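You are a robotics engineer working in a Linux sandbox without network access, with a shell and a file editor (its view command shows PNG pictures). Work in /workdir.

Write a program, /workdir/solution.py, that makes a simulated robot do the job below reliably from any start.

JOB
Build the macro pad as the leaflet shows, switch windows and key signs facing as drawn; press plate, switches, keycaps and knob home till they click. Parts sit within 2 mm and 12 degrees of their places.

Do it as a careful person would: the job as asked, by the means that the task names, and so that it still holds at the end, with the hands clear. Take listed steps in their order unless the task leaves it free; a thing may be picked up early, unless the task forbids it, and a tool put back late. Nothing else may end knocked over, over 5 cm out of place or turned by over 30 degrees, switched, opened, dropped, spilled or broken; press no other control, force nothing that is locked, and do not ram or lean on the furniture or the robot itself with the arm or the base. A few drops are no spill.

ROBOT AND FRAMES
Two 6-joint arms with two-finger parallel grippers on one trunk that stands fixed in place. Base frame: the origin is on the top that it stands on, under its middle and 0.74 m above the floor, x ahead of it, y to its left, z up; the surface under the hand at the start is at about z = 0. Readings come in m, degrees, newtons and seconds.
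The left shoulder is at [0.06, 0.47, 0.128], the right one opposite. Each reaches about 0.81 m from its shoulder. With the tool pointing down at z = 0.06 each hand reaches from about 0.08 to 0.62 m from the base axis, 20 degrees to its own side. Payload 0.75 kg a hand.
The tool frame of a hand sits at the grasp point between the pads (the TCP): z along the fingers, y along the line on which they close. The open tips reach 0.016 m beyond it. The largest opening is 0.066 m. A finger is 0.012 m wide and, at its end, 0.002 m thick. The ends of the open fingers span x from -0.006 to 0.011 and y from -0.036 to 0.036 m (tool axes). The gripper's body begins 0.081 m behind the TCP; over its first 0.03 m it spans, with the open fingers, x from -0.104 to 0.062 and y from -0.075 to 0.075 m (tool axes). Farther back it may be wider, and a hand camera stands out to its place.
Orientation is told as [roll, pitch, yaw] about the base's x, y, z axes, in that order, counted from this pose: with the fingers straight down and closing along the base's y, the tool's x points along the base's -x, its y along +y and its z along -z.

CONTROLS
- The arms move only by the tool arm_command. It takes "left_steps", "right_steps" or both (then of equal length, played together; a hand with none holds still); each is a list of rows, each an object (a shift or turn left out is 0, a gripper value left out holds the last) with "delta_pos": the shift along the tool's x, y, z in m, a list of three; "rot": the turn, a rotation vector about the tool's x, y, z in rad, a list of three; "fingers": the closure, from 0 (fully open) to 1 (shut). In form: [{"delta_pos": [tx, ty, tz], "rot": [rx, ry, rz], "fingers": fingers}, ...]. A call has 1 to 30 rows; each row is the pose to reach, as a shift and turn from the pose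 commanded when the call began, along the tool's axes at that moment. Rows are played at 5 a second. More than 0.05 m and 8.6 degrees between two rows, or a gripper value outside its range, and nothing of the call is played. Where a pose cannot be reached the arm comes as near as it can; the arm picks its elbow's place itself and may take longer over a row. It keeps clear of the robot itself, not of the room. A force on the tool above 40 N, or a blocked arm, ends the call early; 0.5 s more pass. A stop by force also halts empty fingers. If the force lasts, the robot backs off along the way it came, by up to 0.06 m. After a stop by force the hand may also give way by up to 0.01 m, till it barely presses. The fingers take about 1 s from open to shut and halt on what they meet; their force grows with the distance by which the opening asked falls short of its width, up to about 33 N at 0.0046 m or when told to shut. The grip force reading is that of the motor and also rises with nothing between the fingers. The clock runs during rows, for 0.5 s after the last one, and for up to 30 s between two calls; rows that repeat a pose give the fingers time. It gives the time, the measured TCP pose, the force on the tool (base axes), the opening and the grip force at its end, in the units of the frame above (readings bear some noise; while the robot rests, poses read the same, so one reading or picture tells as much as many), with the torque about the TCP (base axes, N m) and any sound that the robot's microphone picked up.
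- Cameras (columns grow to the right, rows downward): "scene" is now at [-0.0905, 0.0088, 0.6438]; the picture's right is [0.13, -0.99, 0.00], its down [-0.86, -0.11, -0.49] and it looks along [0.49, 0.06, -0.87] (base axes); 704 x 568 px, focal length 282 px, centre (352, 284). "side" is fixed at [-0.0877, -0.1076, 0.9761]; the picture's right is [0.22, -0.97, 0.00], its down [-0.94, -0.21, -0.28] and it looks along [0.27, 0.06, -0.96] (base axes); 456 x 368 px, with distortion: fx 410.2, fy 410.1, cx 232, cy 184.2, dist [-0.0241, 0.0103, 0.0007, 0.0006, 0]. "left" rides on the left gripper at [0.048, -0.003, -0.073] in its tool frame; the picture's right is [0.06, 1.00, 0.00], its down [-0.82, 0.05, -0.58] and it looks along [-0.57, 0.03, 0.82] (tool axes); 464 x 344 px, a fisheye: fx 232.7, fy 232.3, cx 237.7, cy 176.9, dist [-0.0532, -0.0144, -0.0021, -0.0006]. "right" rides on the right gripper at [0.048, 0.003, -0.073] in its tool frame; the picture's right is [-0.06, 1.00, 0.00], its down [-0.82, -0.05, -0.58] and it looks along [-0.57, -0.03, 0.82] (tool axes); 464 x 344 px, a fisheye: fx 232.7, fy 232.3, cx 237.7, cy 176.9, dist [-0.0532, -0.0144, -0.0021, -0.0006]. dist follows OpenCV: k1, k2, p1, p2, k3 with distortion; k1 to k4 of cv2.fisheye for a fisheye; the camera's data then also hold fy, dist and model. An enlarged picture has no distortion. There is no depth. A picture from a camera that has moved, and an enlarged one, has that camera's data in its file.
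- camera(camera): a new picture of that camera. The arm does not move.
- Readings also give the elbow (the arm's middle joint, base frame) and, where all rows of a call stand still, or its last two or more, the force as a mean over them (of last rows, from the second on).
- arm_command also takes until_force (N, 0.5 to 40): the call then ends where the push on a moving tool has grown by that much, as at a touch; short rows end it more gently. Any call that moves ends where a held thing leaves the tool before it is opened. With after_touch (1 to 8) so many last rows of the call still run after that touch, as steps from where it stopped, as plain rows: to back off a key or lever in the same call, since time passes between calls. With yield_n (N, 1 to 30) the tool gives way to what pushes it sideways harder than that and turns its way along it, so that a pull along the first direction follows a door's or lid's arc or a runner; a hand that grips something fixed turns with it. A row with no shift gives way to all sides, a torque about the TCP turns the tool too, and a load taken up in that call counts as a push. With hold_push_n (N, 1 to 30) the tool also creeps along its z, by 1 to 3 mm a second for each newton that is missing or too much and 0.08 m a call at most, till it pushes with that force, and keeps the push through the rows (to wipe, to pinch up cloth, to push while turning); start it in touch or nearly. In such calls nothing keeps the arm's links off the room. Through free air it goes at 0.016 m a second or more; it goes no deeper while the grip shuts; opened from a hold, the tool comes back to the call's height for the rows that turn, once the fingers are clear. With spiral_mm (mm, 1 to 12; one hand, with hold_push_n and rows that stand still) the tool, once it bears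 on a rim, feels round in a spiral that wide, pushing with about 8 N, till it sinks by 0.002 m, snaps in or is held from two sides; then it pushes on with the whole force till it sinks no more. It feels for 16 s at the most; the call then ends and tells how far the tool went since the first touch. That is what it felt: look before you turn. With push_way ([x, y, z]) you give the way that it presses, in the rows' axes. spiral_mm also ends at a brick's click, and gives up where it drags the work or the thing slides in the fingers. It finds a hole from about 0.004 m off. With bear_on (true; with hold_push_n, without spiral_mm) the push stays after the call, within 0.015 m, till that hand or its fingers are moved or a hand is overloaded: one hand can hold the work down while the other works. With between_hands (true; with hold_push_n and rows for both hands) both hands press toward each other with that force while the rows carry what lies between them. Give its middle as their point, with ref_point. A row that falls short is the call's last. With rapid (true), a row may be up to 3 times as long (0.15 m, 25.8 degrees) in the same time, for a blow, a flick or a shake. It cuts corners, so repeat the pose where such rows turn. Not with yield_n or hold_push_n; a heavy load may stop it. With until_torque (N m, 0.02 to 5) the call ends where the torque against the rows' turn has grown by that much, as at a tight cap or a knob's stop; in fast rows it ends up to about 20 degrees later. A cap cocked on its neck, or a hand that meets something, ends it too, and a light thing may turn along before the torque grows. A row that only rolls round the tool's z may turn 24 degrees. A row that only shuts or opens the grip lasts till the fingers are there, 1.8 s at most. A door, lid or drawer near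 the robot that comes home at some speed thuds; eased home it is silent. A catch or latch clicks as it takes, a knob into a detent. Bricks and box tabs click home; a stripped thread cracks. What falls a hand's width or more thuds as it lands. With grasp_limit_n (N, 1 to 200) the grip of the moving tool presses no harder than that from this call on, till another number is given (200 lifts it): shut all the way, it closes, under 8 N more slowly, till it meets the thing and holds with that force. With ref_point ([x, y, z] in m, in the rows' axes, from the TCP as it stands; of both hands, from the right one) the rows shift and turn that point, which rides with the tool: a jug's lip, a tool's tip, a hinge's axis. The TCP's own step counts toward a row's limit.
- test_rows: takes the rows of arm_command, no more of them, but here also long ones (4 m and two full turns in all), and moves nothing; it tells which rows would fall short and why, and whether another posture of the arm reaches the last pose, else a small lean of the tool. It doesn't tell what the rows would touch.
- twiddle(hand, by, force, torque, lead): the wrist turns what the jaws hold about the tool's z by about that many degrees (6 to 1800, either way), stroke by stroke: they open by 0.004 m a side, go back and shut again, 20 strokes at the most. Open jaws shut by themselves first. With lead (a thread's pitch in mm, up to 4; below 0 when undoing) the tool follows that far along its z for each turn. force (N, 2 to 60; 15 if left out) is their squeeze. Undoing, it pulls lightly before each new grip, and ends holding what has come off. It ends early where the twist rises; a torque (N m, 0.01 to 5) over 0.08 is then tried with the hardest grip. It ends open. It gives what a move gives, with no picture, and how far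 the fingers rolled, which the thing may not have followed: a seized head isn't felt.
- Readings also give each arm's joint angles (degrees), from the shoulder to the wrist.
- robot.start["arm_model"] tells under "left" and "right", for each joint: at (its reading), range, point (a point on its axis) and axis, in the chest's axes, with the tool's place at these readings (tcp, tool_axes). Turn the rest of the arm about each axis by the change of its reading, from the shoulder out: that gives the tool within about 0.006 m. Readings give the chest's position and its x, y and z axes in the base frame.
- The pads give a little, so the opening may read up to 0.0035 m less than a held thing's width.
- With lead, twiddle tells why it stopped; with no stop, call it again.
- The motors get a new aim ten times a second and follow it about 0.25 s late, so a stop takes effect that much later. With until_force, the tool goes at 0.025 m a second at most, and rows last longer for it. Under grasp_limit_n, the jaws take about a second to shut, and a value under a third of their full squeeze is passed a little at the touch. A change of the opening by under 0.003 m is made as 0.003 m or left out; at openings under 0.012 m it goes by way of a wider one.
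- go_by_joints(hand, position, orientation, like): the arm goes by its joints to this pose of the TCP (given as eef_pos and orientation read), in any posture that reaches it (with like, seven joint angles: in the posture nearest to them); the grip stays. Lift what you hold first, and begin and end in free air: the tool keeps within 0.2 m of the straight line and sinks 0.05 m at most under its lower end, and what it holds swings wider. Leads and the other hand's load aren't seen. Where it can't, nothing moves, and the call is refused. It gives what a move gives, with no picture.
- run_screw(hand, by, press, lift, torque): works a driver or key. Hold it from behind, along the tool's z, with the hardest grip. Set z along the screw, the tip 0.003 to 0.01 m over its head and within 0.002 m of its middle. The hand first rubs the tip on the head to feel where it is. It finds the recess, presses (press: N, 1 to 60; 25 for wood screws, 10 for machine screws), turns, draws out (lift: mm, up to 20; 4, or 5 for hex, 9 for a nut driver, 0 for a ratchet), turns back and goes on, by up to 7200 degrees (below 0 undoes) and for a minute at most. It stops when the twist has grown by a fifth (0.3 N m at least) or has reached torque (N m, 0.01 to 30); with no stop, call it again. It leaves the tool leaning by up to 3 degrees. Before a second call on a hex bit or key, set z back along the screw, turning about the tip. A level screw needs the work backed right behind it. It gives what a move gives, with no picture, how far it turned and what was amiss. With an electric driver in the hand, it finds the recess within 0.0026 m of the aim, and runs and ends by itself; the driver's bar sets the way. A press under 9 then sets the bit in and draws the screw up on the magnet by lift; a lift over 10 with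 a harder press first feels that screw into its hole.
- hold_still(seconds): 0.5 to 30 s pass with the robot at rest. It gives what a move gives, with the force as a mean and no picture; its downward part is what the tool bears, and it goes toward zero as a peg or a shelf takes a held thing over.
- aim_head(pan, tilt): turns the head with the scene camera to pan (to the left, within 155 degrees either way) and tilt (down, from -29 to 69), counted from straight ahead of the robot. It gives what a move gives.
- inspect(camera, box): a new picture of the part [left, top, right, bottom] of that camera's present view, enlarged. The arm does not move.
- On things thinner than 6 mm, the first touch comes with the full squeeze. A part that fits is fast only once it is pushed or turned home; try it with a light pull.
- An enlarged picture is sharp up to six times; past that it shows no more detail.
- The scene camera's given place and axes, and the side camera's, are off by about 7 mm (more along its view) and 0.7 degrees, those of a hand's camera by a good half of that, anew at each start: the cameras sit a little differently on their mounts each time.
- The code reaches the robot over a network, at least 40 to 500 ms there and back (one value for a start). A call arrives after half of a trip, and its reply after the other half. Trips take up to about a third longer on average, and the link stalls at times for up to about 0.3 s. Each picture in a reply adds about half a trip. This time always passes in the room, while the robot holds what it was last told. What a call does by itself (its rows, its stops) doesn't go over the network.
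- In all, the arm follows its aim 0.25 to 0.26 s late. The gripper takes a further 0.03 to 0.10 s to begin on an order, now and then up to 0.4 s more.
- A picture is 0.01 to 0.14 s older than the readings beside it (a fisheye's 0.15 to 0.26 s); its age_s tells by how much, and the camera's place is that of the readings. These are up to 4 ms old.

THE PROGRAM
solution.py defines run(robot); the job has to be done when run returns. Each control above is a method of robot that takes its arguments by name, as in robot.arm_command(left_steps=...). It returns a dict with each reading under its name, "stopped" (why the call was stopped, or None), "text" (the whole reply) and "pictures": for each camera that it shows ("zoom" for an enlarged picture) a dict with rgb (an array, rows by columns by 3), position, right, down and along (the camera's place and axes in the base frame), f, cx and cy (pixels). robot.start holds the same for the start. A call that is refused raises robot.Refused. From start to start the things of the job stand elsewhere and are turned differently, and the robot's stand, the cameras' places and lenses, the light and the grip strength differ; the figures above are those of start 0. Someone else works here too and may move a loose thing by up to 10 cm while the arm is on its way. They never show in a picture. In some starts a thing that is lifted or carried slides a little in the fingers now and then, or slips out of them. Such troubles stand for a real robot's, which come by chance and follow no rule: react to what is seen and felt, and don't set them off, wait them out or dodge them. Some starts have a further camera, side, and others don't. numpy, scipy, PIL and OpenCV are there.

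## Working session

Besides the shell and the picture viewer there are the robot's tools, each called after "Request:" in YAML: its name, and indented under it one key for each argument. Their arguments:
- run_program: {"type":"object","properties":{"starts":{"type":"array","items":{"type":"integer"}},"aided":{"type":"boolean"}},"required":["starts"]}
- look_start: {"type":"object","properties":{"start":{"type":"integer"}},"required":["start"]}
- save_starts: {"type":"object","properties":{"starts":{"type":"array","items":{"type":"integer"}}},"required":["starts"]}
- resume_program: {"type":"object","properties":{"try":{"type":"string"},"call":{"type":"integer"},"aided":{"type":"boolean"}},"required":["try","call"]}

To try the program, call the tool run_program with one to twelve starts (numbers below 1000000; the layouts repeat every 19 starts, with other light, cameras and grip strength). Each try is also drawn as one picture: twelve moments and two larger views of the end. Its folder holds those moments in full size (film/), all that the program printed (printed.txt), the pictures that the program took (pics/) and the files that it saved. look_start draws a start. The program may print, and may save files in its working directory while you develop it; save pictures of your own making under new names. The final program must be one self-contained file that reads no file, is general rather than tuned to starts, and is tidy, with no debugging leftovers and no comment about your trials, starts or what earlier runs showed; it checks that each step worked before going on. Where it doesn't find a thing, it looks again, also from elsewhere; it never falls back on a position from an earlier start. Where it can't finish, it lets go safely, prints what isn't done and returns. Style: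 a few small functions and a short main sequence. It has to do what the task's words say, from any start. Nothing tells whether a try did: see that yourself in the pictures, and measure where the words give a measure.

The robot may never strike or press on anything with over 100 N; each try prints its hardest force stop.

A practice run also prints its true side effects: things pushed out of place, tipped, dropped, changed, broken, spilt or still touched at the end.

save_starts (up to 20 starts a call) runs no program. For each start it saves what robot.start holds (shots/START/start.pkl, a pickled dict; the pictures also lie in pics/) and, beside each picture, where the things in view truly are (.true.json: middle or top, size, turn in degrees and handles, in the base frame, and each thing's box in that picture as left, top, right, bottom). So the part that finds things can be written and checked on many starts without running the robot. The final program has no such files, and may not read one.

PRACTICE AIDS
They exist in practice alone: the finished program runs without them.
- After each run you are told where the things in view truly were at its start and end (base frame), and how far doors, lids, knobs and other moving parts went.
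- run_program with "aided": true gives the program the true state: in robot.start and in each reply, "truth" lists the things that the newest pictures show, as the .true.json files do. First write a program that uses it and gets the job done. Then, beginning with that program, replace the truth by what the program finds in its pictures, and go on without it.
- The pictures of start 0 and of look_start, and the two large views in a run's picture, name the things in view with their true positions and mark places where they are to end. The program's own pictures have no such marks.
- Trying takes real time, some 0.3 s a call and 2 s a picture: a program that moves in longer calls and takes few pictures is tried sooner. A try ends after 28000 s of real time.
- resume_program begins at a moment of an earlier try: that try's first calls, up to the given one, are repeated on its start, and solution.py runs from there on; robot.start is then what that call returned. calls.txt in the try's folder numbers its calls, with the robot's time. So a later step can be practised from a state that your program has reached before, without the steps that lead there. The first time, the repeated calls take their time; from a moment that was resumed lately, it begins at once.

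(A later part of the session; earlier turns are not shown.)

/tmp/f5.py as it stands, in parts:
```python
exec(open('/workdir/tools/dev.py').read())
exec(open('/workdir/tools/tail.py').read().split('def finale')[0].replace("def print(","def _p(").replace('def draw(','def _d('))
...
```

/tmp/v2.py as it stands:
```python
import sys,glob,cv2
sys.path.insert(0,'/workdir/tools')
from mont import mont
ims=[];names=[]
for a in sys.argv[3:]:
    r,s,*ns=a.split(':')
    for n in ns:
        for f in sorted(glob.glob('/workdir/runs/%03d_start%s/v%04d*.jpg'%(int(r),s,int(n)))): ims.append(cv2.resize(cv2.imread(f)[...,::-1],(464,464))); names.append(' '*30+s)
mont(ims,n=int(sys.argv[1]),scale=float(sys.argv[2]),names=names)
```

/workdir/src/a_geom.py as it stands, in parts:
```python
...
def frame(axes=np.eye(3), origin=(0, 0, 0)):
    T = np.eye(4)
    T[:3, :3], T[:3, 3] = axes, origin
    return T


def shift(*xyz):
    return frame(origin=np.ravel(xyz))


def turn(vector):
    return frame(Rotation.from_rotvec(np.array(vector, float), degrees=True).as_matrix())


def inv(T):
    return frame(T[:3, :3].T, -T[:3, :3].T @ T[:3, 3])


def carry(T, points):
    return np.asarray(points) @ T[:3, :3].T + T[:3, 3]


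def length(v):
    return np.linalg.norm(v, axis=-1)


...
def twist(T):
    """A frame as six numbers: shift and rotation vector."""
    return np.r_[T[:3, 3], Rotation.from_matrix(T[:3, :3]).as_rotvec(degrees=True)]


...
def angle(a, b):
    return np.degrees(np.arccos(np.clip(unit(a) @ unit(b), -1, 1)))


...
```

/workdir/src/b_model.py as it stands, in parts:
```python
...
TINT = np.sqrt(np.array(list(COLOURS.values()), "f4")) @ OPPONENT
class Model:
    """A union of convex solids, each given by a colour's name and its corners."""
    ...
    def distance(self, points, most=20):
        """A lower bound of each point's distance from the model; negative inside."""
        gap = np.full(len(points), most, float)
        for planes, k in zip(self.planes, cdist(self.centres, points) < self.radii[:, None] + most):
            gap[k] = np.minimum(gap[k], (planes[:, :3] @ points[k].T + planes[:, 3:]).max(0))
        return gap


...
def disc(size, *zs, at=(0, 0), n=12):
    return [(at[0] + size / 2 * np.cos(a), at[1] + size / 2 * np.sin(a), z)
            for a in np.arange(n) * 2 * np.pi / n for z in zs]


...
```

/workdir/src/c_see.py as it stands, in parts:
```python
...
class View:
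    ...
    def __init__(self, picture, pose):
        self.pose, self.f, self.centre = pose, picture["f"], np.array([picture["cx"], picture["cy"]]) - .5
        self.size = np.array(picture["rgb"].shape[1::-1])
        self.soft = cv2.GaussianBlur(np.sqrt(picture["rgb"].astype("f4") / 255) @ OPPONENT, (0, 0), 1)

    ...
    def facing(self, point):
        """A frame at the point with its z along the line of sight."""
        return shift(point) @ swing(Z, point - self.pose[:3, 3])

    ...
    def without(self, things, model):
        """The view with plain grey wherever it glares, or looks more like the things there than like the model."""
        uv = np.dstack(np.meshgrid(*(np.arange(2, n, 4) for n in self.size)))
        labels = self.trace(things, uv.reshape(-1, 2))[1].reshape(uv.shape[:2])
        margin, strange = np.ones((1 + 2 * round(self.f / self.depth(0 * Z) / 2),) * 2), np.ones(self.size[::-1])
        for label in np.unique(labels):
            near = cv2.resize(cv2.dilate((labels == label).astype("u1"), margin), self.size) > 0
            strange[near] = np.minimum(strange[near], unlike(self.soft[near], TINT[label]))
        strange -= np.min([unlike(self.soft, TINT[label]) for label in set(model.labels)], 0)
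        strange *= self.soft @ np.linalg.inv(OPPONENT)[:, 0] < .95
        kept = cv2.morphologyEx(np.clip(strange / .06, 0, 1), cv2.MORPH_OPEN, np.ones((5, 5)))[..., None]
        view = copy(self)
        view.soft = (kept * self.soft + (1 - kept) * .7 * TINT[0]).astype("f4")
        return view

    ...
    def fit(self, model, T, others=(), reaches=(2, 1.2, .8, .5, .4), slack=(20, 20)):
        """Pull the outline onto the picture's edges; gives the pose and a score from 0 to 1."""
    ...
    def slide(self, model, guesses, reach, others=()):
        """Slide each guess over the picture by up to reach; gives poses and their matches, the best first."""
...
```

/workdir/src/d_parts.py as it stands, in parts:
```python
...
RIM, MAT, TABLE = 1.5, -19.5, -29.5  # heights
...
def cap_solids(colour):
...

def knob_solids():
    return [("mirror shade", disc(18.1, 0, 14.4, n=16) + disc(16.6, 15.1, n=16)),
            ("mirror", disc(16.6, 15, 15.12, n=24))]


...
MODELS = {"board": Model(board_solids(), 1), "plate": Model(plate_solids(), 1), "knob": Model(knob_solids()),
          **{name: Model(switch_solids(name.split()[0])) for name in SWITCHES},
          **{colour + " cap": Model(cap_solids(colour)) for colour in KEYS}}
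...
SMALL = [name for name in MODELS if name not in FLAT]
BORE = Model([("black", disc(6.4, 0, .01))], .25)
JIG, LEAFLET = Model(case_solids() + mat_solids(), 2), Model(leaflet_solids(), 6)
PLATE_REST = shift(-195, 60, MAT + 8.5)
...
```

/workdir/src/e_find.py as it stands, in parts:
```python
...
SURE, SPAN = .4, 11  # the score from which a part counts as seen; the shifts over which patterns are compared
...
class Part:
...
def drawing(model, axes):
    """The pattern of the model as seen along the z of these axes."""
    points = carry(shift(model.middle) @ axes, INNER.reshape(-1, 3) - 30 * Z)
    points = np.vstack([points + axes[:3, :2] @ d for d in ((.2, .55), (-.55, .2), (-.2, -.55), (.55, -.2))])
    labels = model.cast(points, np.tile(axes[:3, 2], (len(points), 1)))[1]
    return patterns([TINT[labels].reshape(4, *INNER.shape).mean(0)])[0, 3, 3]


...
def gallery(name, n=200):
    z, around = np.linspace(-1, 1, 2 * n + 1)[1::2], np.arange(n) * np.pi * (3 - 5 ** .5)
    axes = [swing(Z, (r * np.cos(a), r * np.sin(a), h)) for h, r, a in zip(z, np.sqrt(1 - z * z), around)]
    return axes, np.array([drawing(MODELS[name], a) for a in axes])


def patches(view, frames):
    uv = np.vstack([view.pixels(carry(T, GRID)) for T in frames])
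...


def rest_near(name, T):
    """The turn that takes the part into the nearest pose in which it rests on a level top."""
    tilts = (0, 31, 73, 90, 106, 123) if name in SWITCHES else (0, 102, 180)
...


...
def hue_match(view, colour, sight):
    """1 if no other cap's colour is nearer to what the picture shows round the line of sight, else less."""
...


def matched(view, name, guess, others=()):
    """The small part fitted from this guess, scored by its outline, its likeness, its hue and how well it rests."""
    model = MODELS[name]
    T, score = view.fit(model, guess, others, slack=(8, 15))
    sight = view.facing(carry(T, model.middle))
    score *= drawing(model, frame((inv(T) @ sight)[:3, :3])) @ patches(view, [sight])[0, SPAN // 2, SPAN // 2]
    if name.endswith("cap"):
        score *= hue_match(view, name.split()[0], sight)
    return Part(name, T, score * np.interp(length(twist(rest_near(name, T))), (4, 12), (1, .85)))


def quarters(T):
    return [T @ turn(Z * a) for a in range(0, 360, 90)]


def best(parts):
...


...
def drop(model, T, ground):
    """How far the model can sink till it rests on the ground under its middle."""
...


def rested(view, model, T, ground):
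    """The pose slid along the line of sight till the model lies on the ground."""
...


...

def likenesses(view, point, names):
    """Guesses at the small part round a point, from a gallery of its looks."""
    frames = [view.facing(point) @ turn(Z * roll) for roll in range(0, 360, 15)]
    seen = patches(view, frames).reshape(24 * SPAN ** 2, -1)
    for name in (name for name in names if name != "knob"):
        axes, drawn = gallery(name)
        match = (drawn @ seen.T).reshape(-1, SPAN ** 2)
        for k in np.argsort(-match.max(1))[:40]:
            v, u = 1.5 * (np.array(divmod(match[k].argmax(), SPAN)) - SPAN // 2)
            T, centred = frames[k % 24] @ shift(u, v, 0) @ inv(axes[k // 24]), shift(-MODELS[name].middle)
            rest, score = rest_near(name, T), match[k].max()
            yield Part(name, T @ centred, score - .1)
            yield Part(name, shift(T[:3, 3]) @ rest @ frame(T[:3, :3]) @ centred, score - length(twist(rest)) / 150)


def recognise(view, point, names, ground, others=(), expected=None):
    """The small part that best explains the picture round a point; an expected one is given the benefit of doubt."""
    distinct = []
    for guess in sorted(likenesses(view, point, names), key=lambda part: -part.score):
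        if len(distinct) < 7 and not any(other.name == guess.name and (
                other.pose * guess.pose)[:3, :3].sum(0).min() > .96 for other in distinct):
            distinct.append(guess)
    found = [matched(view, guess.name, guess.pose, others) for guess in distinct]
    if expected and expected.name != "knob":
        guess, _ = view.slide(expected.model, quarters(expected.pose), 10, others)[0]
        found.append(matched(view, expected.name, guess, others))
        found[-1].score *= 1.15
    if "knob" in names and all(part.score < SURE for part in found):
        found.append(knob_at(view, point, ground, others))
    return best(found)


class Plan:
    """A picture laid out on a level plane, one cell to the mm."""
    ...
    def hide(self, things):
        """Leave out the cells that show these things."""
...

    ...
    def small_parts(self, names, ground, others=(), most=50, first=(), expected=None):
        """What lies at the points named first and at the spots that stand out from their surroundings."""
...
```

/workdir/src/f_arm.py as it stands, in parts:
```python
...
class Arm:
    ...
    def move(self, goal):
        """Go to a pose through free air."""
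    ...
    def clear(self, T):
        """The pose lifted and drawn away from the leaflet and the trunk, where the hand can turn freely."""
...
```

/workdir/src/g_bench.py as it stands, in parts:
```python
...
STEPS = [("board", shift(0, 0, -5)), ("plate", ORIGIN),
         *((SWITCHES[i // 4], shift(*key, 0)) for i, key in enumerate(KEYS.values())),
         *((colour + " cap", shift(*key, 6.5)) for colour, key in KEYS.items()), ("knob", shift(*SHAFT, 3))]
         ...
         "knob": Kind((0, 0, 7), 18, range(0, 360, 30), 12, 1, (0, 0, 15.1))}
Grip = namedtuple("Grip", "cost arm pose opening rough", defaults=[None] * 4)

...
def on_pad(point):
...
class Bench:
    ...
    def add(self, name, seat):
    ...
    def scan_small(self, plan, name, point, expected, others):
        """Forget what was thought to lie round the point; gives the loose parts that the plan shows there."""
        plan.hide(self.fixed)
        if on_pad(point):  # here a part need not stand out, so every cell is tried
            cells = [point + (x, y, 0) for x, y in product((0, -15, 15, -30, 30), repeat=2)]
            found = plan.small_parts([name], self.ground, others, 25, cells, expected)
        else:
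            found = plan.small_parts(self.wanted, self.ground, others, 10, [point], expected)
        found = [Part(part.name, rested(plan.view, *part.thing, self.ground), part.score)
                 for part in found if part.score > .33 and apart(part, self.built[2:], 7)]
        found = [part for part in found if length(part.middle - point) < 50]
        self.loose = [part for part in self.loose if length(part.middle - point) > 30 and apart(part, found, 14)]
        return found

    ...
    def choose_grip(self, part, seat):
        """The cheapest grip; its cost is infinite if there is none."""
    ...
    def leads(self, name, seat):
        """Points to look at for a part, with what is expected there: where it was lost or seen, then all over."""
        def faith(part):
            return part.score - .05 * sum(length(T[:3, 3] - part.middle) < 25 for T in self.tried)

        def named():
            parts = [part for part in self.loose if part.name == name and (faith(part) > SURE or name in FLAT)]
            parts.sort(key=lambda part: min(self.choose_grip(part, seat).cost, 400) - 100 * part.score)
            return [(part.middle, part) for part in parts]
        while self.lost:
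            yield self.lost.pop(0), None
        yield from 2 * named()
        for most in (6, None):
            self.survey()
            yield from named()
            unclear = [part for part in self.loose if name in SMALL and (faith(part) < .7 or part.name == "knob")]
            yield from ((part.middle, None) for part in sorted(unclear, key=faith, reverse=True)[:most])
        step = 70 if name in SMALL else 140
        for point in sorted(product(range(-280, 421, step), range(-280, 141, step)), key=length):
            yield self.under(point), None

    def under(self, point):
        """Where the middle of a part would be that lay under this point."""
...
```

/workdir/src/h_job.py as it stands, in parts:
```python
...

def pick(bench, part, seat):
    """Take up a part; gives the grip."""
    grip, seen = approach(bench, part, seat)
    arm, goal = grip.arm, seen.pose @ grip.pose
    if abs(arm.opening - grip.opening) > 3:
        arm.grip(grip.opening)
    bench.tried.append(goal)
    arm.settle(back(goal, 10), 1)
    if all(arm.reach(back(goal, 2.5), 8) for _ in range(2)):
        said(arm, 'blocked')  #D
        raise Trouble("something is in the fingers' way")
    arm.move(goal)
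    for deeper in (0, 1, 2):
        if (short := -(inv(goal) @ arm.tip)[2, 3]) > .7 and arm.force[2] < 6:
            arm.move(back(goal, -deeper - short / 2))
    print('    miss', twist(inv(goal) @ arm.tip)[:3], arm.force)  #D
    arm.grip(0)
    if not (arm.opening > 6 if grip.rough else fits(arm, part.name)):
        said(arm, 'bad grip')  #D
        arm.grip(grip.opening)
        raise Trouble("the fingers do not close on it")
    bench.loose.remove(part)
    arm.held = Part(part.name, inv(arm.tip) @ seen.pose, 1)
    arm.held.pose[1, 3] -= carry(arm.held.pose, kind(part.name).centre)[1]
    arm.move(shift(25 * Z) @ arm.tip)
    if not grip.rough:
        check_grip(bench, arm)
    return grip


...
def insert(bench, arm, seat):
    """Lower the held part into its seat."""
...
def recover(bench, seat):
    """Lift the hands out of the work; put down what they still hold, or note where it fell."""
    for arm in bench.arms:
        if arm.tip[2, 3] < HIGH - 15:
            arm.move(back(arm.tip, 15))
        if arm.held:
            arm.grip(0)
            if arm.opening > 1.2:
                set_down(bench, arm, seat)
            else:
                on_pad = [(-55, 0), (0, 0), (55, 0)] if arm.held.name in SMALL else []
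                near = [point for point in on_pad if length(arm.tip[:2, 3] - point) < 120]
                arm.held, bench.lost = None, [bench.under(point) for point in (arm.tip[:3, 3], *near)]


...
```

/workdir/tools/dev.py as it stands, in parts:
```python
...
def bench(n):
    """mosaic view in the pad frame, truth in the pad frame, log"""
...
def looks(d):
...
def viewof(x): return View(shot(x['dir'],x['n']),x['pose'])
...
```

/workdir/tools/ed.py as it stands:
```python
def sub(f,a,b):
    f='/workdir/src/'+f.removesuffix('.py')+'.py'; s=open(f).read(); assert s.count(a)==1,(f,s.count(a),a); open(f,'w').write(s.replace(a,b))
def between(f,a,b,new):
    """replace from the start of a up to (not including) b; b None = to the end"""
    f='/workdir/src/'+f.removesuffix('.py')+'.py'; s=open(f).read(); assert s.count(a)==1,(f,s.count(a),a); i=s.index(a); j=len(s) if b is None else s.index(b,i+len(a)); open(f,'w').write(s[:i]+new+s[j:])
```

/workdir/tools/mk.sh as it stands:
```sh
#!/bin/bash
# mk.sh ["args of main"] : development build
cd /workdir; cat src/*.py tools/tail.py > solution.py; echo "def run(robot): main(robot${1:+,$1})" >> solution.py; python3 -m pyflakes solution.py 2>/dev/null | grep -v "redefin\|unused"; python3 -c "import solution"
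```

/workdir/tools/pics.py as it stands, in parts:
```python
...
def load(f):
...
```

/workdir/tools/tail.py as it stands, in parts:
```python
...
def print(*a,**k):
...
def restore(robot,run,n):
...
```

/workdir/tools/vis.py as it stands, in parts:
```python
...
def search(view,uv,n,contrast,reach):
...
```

View /tmp/a.png

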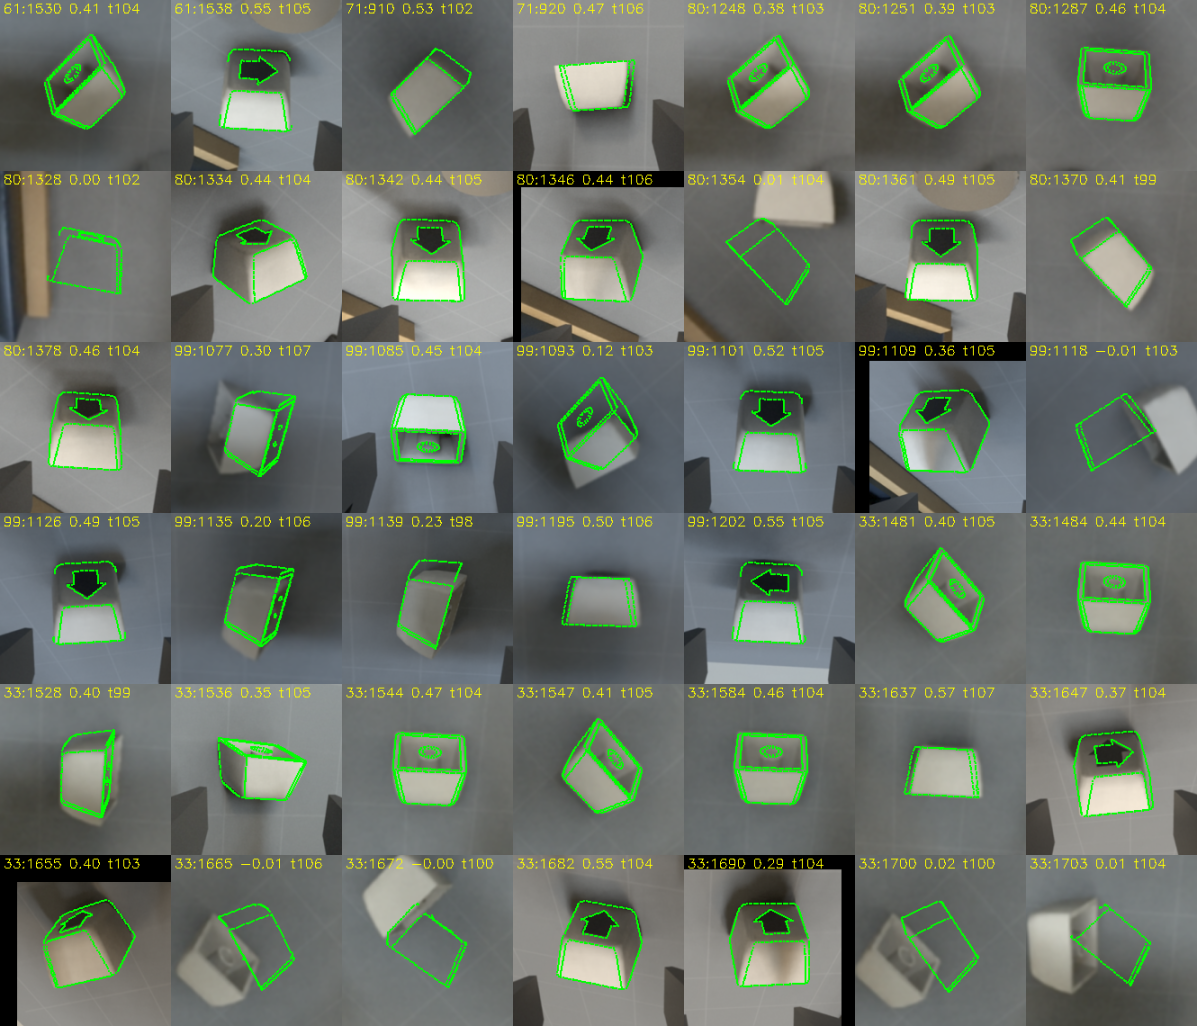

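```bash
cd /workdir && cat > /tmp/ed1.py <<'E'
import sys; sys.path.insert(0,'/workdir/tools')
from ed import *
# blanked views keep their original
sub('c_see','''        self.size = np.array(picture["rgb"].shape[1::-1])
''','''        self.size, self.original = np.array(picture["rgb"].shape[1::-1]), None
''')
sub('c_see','''        view.soft = (kept * self.soft + (1 - kept) * .7 * TINT[0]).astype("f4")
''','''        view.soft, view.original = (kept * self.soft + (1 - kept) * .7 * TINT[0]).astype("f4"), self
''')
sub('d_parts','''def knob_solids():''','''def lying_solids(up):
    """The white cap with the side that faces this way lit, and its other faces in the shade."""
    *sign, (_, body), (_, rim), cavity, (_, stem), hole = cap_solids("white")
    side = [p + .03 * up for p in np.array(body) if p @ up > abs(p @ np.cross(up, Z)) - .01]
    return [*sign, ("white lit", side), ("white shade", body), ("white", rim), cavity, ("white", stem), hole]


def knob_solids():''')
sub('d_parts','''BORE = Model([("black", disc(6.4, 0, .01))], .25)
''','''BORE, LYING = Model([("black", disc(6.4, 0, .01))], .25), [Model(lying_solids(up)) for up in (Y, X, -Y, -X)]
''')
between('e_find','def matched(','def quarters','''def matched(view, name, guess, others=(), model=None):
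    """The small part fitted from this guess, scored by its outline, its likeness, its hue and how well it rests."""
    model = model or MODELS[name]
    T, score = (view.original or view).fit(model, guess, others, slack=(8, 15))
    sight = view.facing(carry(T, model.middle))
    score *= drawing(model, frame((inv(T) @ sight)[:3, :3])) @ patches(view, [sight])[0, SPAN // 2, SPAN // 2]
    if name.endswith("cap"):
        score *= hue_match(view, name.split()[0], sight)
    if view.original:  # blanking takes some of the part's likeness, too
        score *= 1.25
    return Part(name, T, score * np.interp(length(twist(rest_near(name, T))), (4, 12), (1, .85)))


''')
sub('e_find','''def likenesses(view, point, names):''','''def white_cap_at(view, point, ground, others=()):
    """The white cap on its side near a point. Its shaded faces are as grey as the mat, so half its outline is faint."""
    guesses = [shift(point) @ turn(Z * a) @ turn(102 * X) @ shift(-LYING[0].middle) for a in range(0, 360, 10)]
    slid = view.slide(LYING[0], [rested(view, LYING[0], T, ground) for T in guesses], 10, others)
    part = best(matched(view, "white cap", way, others, model)
                for T, _ in slid[:3] for way, model in zip(quarters(T), LYING))
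    return Part(part.name, part.pose, 1.25 * part.score)


def likenesses(view, point, names):''')
between('e_find','def recognise(','    if expected and expected.name','''def distinct(guesses):
    """The likeliest guesses that differ from each other."""
    kept = []
    for guess in sorted(guesses, key=lambda part: -part.score):
        if len(kept) < 7 and not any(other.name == guess.name and (
                other.pose * guess.pose)[:3, :3].sum(0).min() > .96 for other in kept):
            kept.append(guess)
    return kept


def recognise(view, point, names, ground, others=(), expected=None):
    """The small part that best explains the picture round a point; an expected one is given the benefit of doubt."""
    found = [matched(view, guess.name, guess.pose, others)
             for source in (view, view.original) if source for guess in distinct(likenesses(source, point, names))]
''')
sub('e_find','''    if "knob" in names and all(''','''    if names[0] == "white cap" and all(part.score < .6 for part in found):
        found.append(white_cap_at(view, point, ground, others))
    if "knob" in names and all(''')
sub('g_bench','''        if on_pad(point):  # here a part need not stand out, so every cell is tried
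            cells = [point + (x, y, 0) for x, y in product((0, -15, 15, -30, 30), repeat=2)]
            found = plan.small_parts([name], self.ground, others, 25, cells, expected)
        else:
            found = plan.small_parts(self.wanted, self.ground, others, 10, [point], expected)
''','''        steps = (0, -15, 15, -30, 30) if name == "knob" and on_pad(point) else [0]  # there it does not stand out
        cells = [point + (x, y, 0) for x, y in product(steps, steps)]
        names = [name] if on_pad(point) else self.wanted
        found = plan.small_parts(names, self.ground, others, 9 + len(cells), cells, expected)
''')
E
python3 /tmp/ed1.py && cat > /tmp/d6.py <<'E'
import sys; A=sys.argv[1:]; sys.argv=sys.argv[:1]
exec(open('/tmp/f5.py').read())
cv2.setNumThreads(1)
D=pickle.load(open(f'/tmp/cands{A[0]}.pkl','rb')); LL={}
for d in D:
    if d['run'] not in LL: LL[d['run']]={x['n']:x for x in looks('/workdir/runs/'+d['run'])}
    B=restore(R,d['run'],d['state']); x=LL[d['run']][d['n']]; name=d['name']; pt=d['pt']; t0=time.time()
    v=viewof(x).without(B.ground+x['own'],MODELS[name])
    plan=Plan(v,*np.add.outer(pt[:2],(-60,60)),pt[2]); plan.hide(x['own']); f=B.scan_small(plan,name,pt,None,x['own'])
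    vis=[(p.round(),t) for p,t in d['truth'] if length(p[:2]-pt[:2])<48]
    if vis or f: print(d['run'][9:],'%04d'%d['n'],name,*['%s t%d'%v for v in vis],'|',*('%.2f %s t%.0f;' % (p.score, p.middle.round(), angle(p.pose[:3, 2], Z)) for p in f),'%.0fs'%(time.time()-t0),flush=True)
E
export OMP_NUM_THREADS=1 OPENBLAS_NUM_THREADS=1; (python3 /tmp/d6.py 0 > /tmp/o0.txt 2>&1 &  python3 /tmp/d6.py 1 > /tmp/o1.txt 2>&1; wait); cat /tmp/o0.txt /tmp/o1.txt | sort
```

```text
20 0259 red switch [55. 17.  6.] t105 | 0.40 [56. 18.  8.] t102; 5s
20 0271 red switch [55. 17.  6.] t105 | 0.69 [57. 17.  8.] t103; 3s
20 0662 red switch [55. 17.  6.] t105 | 0.58 [56. 18.  8.] t102; 5s
23 0210 red switch [33. 23.  6.] t122 | 0.70 [33. 24.  9.] t121; 5s
23 0218 red switch [33. 23.  6.] t122 | 0.56 [33. 23.  9.] t121; 5s
23 0222 red switch [33. 23.  6.] t122 | 6s
23 0676 red switch [32. 23.  6.] t122 | 0.56 [32. 23.  9.] t122; 5s
23 0696 red switch [32. 23.  6.] t122 | 0.48 [33. 24.  9.] t120; 6s
26 0565 blue switch [19. 17.  8.] t24 | 0.71 [20. 17.  9.] t24; 4s
26 0932 green cap [62.  8.  8.] t106 | 0.42 [59.  6. 13.] t80; 5s
26 1128 purple cap [26.  5. 10.] t111 | 0.52 [27.  6.  9.] t111; 5s
26 1147 purple cap [26.  5. 10.] t111 | 0.72 [27.  5. 11.] t97; 4s
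26 1432 yellow cap [18. 21.  6.] t4 | 4s
26 1440 yellow cap [18. 21.  6.] t4 | 0.52 [18. 21.  7.] t2; 2s
26 1718 pink cap [-10.  16.   6.] t0 | 0.46 [-9. 16.  7.] t8; 1s
29 1032 green cap [ 43. -10.  16.] t0 | 0.61 [43. -9. 16.] t10; 1s
29 1210 purple cap [2. 3. 8.] t106 | 0.67 [2. 3. 8.] t106; 1s
29 1398 yellow cap [-37.  10.   4.] t0 | 1s
29 1402 yellow cap [-37.  10.   4.] t0 | 0.55 [-38.  11.   6.] t2; 1s
29 1406 yellow cap [-37.  10.   4.] t0 | 0.70 [-36.  11.   6.] t1; 1s
29 1425 yellow cap [-37.  10.   4.] t0 | 0.80 [-37.  10.   6.] t5; 1s
29 1556 orange cap | 0.38 [ 94.  -8. -10.] t120; 4s
29 1799 orange cap | 0.57 [ 93. -11.  -9.] t136; 4s
31 0293 red switch | 0.86 [ 54.  49. -12.] t104; 0.39 [ 14.  49. -11.] t110; 5s
31 0955 white cap [24.  8.  8.] t21 | 0.61 [24.  9.  8.] t15; 2s
31 0963 white cap [24.  8.  8.] t21 | 0.80 [25.  9.  8.] t21; 10s
31 1079 teal cap | 0.92 [  3.  50. -14.] t178; 2s
31 1322 red cap [44.  9. 16.] t0 | 0.93 [41.  9. 16.] t1; 3s
31 1335 red cap [44.  9. 16.] t0 | 0.78 [43. 10. 16.] t2; 3s
31 1343 red cap [44.  9. 16.] t0 | 0.85 [43.  9. 16.] t2; 4s
31 1550 red cap [44.  9. 16.] t0 | 0.92 [42.  9. 16.] t1; 2s
31 1572 red cap [44.  9. 16.] t0 | 0.97 [43.  9. 16.] t2; 4s
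33 0751 blue switch [10. -3.  8.] t69 | 0.85 [10. -3.  8.] t69; 5s
33 0776 blue switch [10. -3.  8.] t69 | 0.47 [10. -1. 10.] t70; 2s
33 0780 blue switch [10. -3.  8.] t69 | 0.82 [10. -2.  8.] t69; 3s
33 1376 blue switch [10. -3.  8.] t69 | 0.82 [10. -3.  8.] t69; 3s
35 0636 blue switch [42. 10.  4.] t75 | 0.58 [43. 10.  6.] t75; 3s
35 0644 blue switch [42. 10.  4.] t75 | 0.69 [43. 10.  6.] t74; 4s
35 0648 blue switch [42. 10.  4.] t75 | 0.41 [43. 10.  6.] t76; 6s
35 1070 blue switch [44. 10.  4.] t64 | 0.57 [44. 10.  5.] t65; 3s
35 1090 blue switch [44. 10.  4.] t64 | 0.51 [44. 10.  5.] t64; 4s
47 0245 red switch [23. -9.  4.] t87 | 0.72 [23. -9.  6.] t87; 3s
88 0298 red switch [-23.  11.   8.] t0 | 0.75 [-24.  10.  10.] t6; 5s
88 1313 white cap [23.  9.  4.] t0 | 0.65 [24.  9.  6.] t1; 10s
88 1345 white cap | 0.43 [-1. -7. 18.] t54; 13s
88 1503 teal cap [81.  5.  8.] t106 | 0.71 [81.  5. 10.] t105; 7s
88 1738 red cap [22.  8.  8.] t106 | 0.70 [22.  9.  8.] t104; 2s
88 2028 orange cap [-13.  16.   6.] t0 | 0.78 [-12.  16.   6.] t1; 1s
```

```bash
cd /workdir && cat > /tmp/ed2.py <<'E'
import sys; sys.path.insert(0,'/workdir/tools')
from ed import *
sub('e_find','''    if view.original:  # blanking takes some of the part's likeness, too
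''','''    if view.original or model in LYING:  # here even a true match shows only in part
''')
sub('e_find','''    part = best(matched(view, "white cap", way, others, model)
                for T, _ in slid[:3] for way, model in zip(quarters(T), LYING))
    return Part(part.name, part.pose, 1.25 * part.score)
''','''    return best(matched(view, "white cap", way, others, model)
                for T, _ in slid[:3] for way, model in zip(quarters(T), LYING))
''')
sub('e_find','''Its shaded faces are as grey as the mat, so half its outline is faint."""''','''Its shaded faces are as grey as the mat, which misleads the gallery."""''')
E
python3 /tmp/ed2.py; cat > /tmp/e5.py <<'E'
import sys; A=sys.argv[1:]; sys.argv=sys.argv[:1]
exec(open('/tmp/f5.py').read())
cv2.setNumThreads(1)
D=[d for d in pickle.load(open('/tmp/side.pkl','rb')) if d['name']=='white cap']; LL={}
for d in D[int(A[0])::2]:
    if d['run'] not in LL: LL[d['run']]={x['n']:x for x in looks('/workdir/runs/'+d['run'])}
    B=restore(R,d['run'],d['state']); x=LL[d['run']][d['n']]; name=d['name']; pt=d['pt']; t0=time.time(); v=viewof(x)
    if d['kind']=='scan':
        plan=Plan(v,*np.add.outer(pt[:2],(-60,60)),pt[2]); plan.hide(x['own']); f=B.scan_small(plan,name,pt,None,x['own'])
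    else: f=[recognise(v,pt,[name],B.ground,x['own'])]
    print(d['run'][9:],'%04d'%d['n'],d['kind'],d['old'],'|',*('%s %.2f %s t%.0f;' % (p.name[:3],p.score, p.middle.round(), angle(p.pose[:3, 2], Z)) for p in f if length(p.middle-pt)<30),'%.0fs'%(time.time()-t0),flush=True)
E
export OMP_NUM_THREADS=1 OPENBLAS_NUM_THREADS=1; (python3 /tmp/e5.py 0 > /tmp/o0.txt 2>&1 &  python3 /tmp/e5.py 1 > /tmp/o1.txt 2>&1; wait); cat /tmp/o0.txt /tmp/o1.txt | sort
```

```text
33 1481 scan None | whi 0.65 [  7.  80. -11.] t105; 15s
33 1484 scan (0.35, 69) | whi 0.72 [  7.  81. -11.] t104; 6s
33 1528 scan (0.46, 93) | whi 0.62 [  7.  81. -11.] t100; 20s
33 1536 again (0.18, 93) | whi 0.56 [  7.  80. -10.] t105; 1s
33 1544 scan (0.35, 98) | whi 0.75 [  7.  81. -11.] t104; 5s
33 1547 scan None | whi 0.67 [  7.  80. -11.] t105; 17s
33 1584 scan (0.34, 96) | whi 0.73 [  7.  81. -11.] t104; 5s
33 1637 scan (0.74, 106) | whi 0.95 [  6.  80. -11.] t111; 15s
33 1647 again (0.45, 154) | whi 0.67 [10. 81. -9.] t102; 1s
33 1655 again (0.11, 42) | whi 0.54 [ 9. 80. -9.] t106; 1s
33 1665 scan None | whi 0.67 [  6.  80. -11.] t104; 15s
33 1672 scan (0.66, 98) | whi 0.62 [ 8. 81. -9.] t98; 13s
33 1682 again (0.43, 153) | whi 0.71 [  9.  80. -10.] t102; 1s
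33 1690 again (0.3, 148) | whi 0.44 [ 9. 82. -9.] t106; 2s
33 1700 scan (0.35, 68) | whi 0.64 [  7.  80. -11.] t103; 12s
33 1703 scan (0.47, 99) | whi 0.78 [  7.  80. -11.] t105; 22s
33 1711 again (0.34, 101) | whi 0.66 [  7.  80. -12.] t106; 1s
33 1721 again (0.41, 156) | whi 0.65 [11. 81. -9.] t101; 2s
33 1730 again (0.04, 74) | whi 0.54 [ 8. 81. -9.] t105; 1s
33 1874 scan None | whi 0.65 [  7.  80. -11.] t104; whi 0.41 [ 11.  82. -11.] t108; 21s
61 1530 scan (0.45, 106) | whi 0.68 [ 40.  81. -11.] t104; 18s
61 1538 again (0.42, 108) | whi 0.70 [39. 82. -9.] t105; 2s
71 0910 scan (0.65, 105) | whi 0.88 [  1.  81. -11.] t106; 18s
71 0920 again (0.6, 109) | whi 0.65 [ 2. 81. -9.] t107; 0s
80 1248 scan None | whi 0.66 [ 36.  80. -11.] t103; 23s
80 1251 scan None | whi 0.66 [ 36.  80. -11.] t103; 15s
80 1287 scan None | whi 0.75 [ 36.  79. -11.] t104; 20s
80 1328 scan (0.61, 92) | whi 0.61 [ 36.  81. -11.] t99; 22s
80 1334 again (0.33, 142) | whi 0.66 [ 34.  78. -10.] t106; 1s
80 1342 again (0.42, 153) | whi 0.58 [ 35.  80. -10.] t106; 2s
80 1346 again (0.29, 149) | whi 0.61 [36. 81. -9.] t106; 1s
80 1354 scan (0.5, 97) | whi 0.52 [ 38.  79. -11.] t111; 19s
80 1361 again (0.29, 158) | whi 0.66 [34. 82. -9.] t104; 1s
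80 1370 scan (0.64, 106) | whi 0.66 [ 37.  81. -11.] t101; 21s
80 1378 again (0.45, 109) | whi 0.70 [35. 81. -9.] t106; 1s
99 1077 scan (0.41, 92) | whi 0.76 [-18.  78. -11.] t105; 16s
99 1085 again (0.37, 73) | whi 0.65 [-17.  78. -10.] t104; 1s
99 1093 scan (0.56, 106) | whi 0.53 [-17.  79. -11.] t109; 14s
99 1101 again (0.42, 155) | whi 0.71 [-20.  77. -10.] t107; 1s
99 1109 again (0.23, 151) | whi 0.54 [-19.  78. -10.] t107; 1s
99 1118 scan (0.55, 90) | whi 0.58 [-19.  78. -11.] t100; 13s
99 1126 again (0.3, 105) | whi 0.68 [-19.  76. -10.] t107; 1s
99 1135 scan (0.52, 95) | whi 0.51 [-19.  77.  -8.] t95; 15s
99 1139 again (0.49, 95) | whi 0.43 [-19.  75. -15.] t95; 1s
99 1195 scan (0.85, 107) | whi 0.73 [-62.  78. -11.] t106; 15s
99 1202 again (0.45, 108) | whi 0.72 [-61.  74.  -8.] t101; 1s
```

```bash
cd /workdir && cat > /tmp/e6.py <<'E'
import sys; A=sys.argv[1:]; sys.argv=sys.argv[:1]
exec(open('/tmp/f5.py').read())
cv2.setNumThreads(1)
side={(d['run'],d['n']) for d in pickle.load(open('/tmp/side.pkl','rb'))}
_w=white_cap_at; W=[]
def white_cap_at(*a):
    p=_w(*a); W.append(p); return p
_r=recognise; LOG=[]
def recognise(view,point,names,ground,others=(),expected=None):
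    W.clear(); p=_r(view,point,names,ground,others,expected)
    if W: LOG.append((W[0].score,p is W[0],W[0].middle.round(),angle(W[0].pose[:3,2],Z)))
    return p
for d in sorted(glob.glob('/workdir/runs/04[367]_*'))[int(A[0])::2]:
    run=d.split('/')[-1]; name=None; L=None; cnt=0
    for l in open(d+'/log.txt'):
        if l.startswith('== checkpoint'): state=int(l.split()[2])
        if l.startswith('=== step'): name=' '.join(l.split('attempt')[0].split()[3:])
        if name!='white cap': continue
        m=re.match(r'\s+(\d+) (left|right) scan \[([^\]]*)\](.*)',l); a=re.match(r'\s+(\d+) again \[([^\]]*)\] ([\d.-]+) t(\d+)',l)
        if not (m or a): continue
        n=int((m or a)[1])
        if m:
            pt=np.array(m[3].split(),float); k=re.search(name+r' ([\d.]+) \[([^\]]*)\] t(\d+)',m[4]); last=np.array(k[2].split(),float) if k else pt
        if (run,n) in side: continue
        L=L or {x['n']:x for x in looks(d)}; B=restore(R,run,state); x=L[n]; v=viewof(x); LOG.clear()
        if m:
            cnt+=1
            if cnt>5 or on_pad(pt): continue
            plan=Plan(v,*np.add.outer(pt[:2],(-60,60)),pt[2]); plan.hide(x['own']); plan.hide(B.fixed); plan.small_parts(B.wanted,B.ground,x['own'],5,[pt])
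            old=k and (k[1],k[2],k[3])
        else: recognise(v,last,[name],B.ground,x['own']); old=(a[3],a[4])
        top=max(LOG,key=lambda t:t[0],default=None)
        print(run[9:],n,'scan' if m else 'again',old,'| lying','%.2f %s %s t%.0f'%top if top else '-',flush=True)
E
export OMP_NUM_THREADS=1 OPENBLAS_NUM_THREADS=1; (timeout 560 python3 /tmp/e6.py 0 > /tmp/o0.txt 2>&1 &  timeout 560 python3 /tmp/e6.py 1 > /tmp/o1.txt 2>&1; wait); cat /tmp/o0.txt /tmp/o1.txt | wc -l; cat /tmp/o0.txt /tmp/o1.txt | awk -F'lying ' '{split($2,a," "); if (a[1]+0>.3) print}' | sort
```

```text
143
57 1083 scan ('0.63', ' -2.  84. -14.', '0') | lying 0.42 True [32. 63. -2.] t102
59 1010 scan ('0.70', ' -1.  80. -14.', '2') | lying 0.42 True [-38.  61.  -6.] t103
61 1127 scan None | lying 0.38 False [ 14. 109.  -7.] t104
61 1134 scan None | lying 0.34 True [-272.  -93.  -14.] t101
63 765 scan None | lying 0.31 False [161. 155. -13.] t103
63 772 scan None | lying 0.34 True [-272.  -92.  -14.] t101
78 884 scan ('0.78', '  2.  79. -13.', '3') | lying 0.41 True [-41.  63.  -5.] t104
80 1278 scan ('0.36', '189. 226. -19.', '96') | lying 0.31 False [189. 225. -19.] t96
80 1314 again ('0.36', '158') | lying 0.66 True [ 36.  81. -10.] t103
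80 1321 again ('0.13', '6') | lying 0.48 True [38. 81. -8.] t108
```

```bash
cd /workdir && python3 /tmp/v2.py 4 0.6 049:29:1425:1430:1439:1447
```

```text
(no output)
```

View /tmp/a.png

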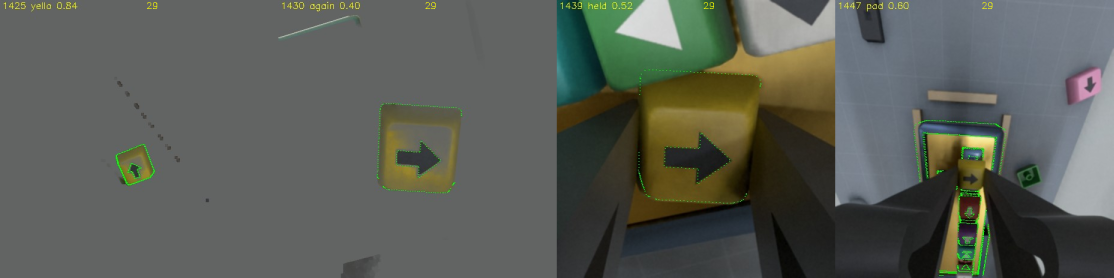

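```bash
cd /workdir && cat > /tmp/ed3.py <<'E'
import sys; sys.path.insert(0,'/workdir/tools')
from ed import *
sub('h_job','''def pick(bench, part, seat):''','''def sidestep(bench, part):
    """The small step, if any, after which the part rises most clear of the pad: it may lie under a cap's skirt."""
    def room(step):
        points = carry(shift(step) @ part.pose, part.model.points[::3])
        return min(bench.pad.distance(points + height * Z, 1).min() for height in range(3, 15, 2))
    return max([0 * X] + [turn(Z * a)[:3, 0] * 3.5 for a in range(0, 360, 45)], key=room)


def pick(bench, part, seat):''')
sub('h_job','''    arm.move(shift(25 * Z) @ arm.tip)
''','''    if (step := sidestep(bench, part)).any():
        print('    sidestep', step)  #D
        arm.move(shift(step + 1.5 * Z) @ arm.tip)
    arm.move(shift(25 * Z) @ arm.tip)
''')
sub('h_job','''                on_pad = [(-55, 0), (0, 0), (55, 0)] if arm.held.name in SMALL else []
                near = [point for point in on_pad if length(arm.tip[:2, 3] - point) < 120]
''','''                near = [spot for spot in PAD_SPOTS if arm.held.name in SMALL and length(arm.tip[:2, 3] - spot) < 120]
''')
sub('g_bench','''Grip = namedtuple(''','''PAD_SPOTS = [(-55, 0), (0, 0), (55, 0)]  # looks at these cover the pad
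Grip = namedtuple(''')
sub('g_bench','''            parts.sort(key=lambda part: min(self.choose_grip(part, seat).cost, 400) - 100 * part.score)
            return [(part.middle, part) for part in parts]
''','''            parts.sort(key=lambda part: min(self.choose_grip(part, seat).cost, 400) - 100 * part.score)
            return [(part.middle, part) for part in sorted(parts, key=lambda part: not on_pad(part.middle))]
''')
sub('g_bench','''            yield from named()
            unclear =''','''            yield from named()
            yield from ((self.under(spot), None) for spot in PAD_SPOTS if name in SMALL)
            unclear =''')
E
python3 /tmp/ed3.py; cat > /tmp/t1.py <<'E'
import sys; sys.argv=sys.argv[:1]
exec(open('/tmp/f5.py').read())
B=restore(R,'049_start29',1301); B.add(*STEPS[14]); L={x['n']:x for x in looks('/workdir/runs/049_start29')}
for n in (1425,1430,1411):
    x=L[n]; v=viewof(x).without(B.ground+x['own'],MODELS['yellow cap']); p=recognise(v,np.array([-37,10,6.]),['yellow cap'],B.ground,x['own'])
    p.pose=shift(-Z*np.clip(drop(*p.thing,B.ground),-4,4))@p.pose
    t0=time.time(); print(n,p.score,twist(p.pose),sidestep(B,p),time.time()-t0)
for name,T in (('board',shift(50,-85,-8)),('plate',PLATE_REST),('knob',shift(20,80,MAT))):
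    t0=time.time(); print(name,sidestep(B,Part(name,T,1)),time.time()-t0)
E
python3 /tmp/t1.py; awk 'length>120 && !/#D$/' src/*.py
```

```text
1425 0.8301067467123264 [ -37.7    10.73    0.13    0.11    0.69 -109.54] [2.47 2.47 0.  ] 0.1083378791809082
1430 0.4927905624090465 [-37.67  10.69   1.07  -5.16   1.33  69.89] [2.47 2.47 0.  ] 0.1099100112915039
1411 0.24059661461372298 [ -34.69   14.53    0.62    3.42    0.03 -109.04] [0. 0. 0.] 0.10543560981750488
board [0. 0. 0.] 0.1112971305847168
plate [0. 0. 0.] 0.16365861892700195
knob [0. 0. 0.] 0.08545184135437012
```

```bash
cd /workdir && cp -r src old/src14 && tools/mk.sh "cap=4000,spills=((3,8,10,12,14,17),(4,7,11,13,15,18)),each=600" && tail -1 solution.py
```

```text
def run(robot): main(robot,cap=4000,spills=((3,8,10,12,14,17),(4,7,11,13,15,18)),each=600)
```

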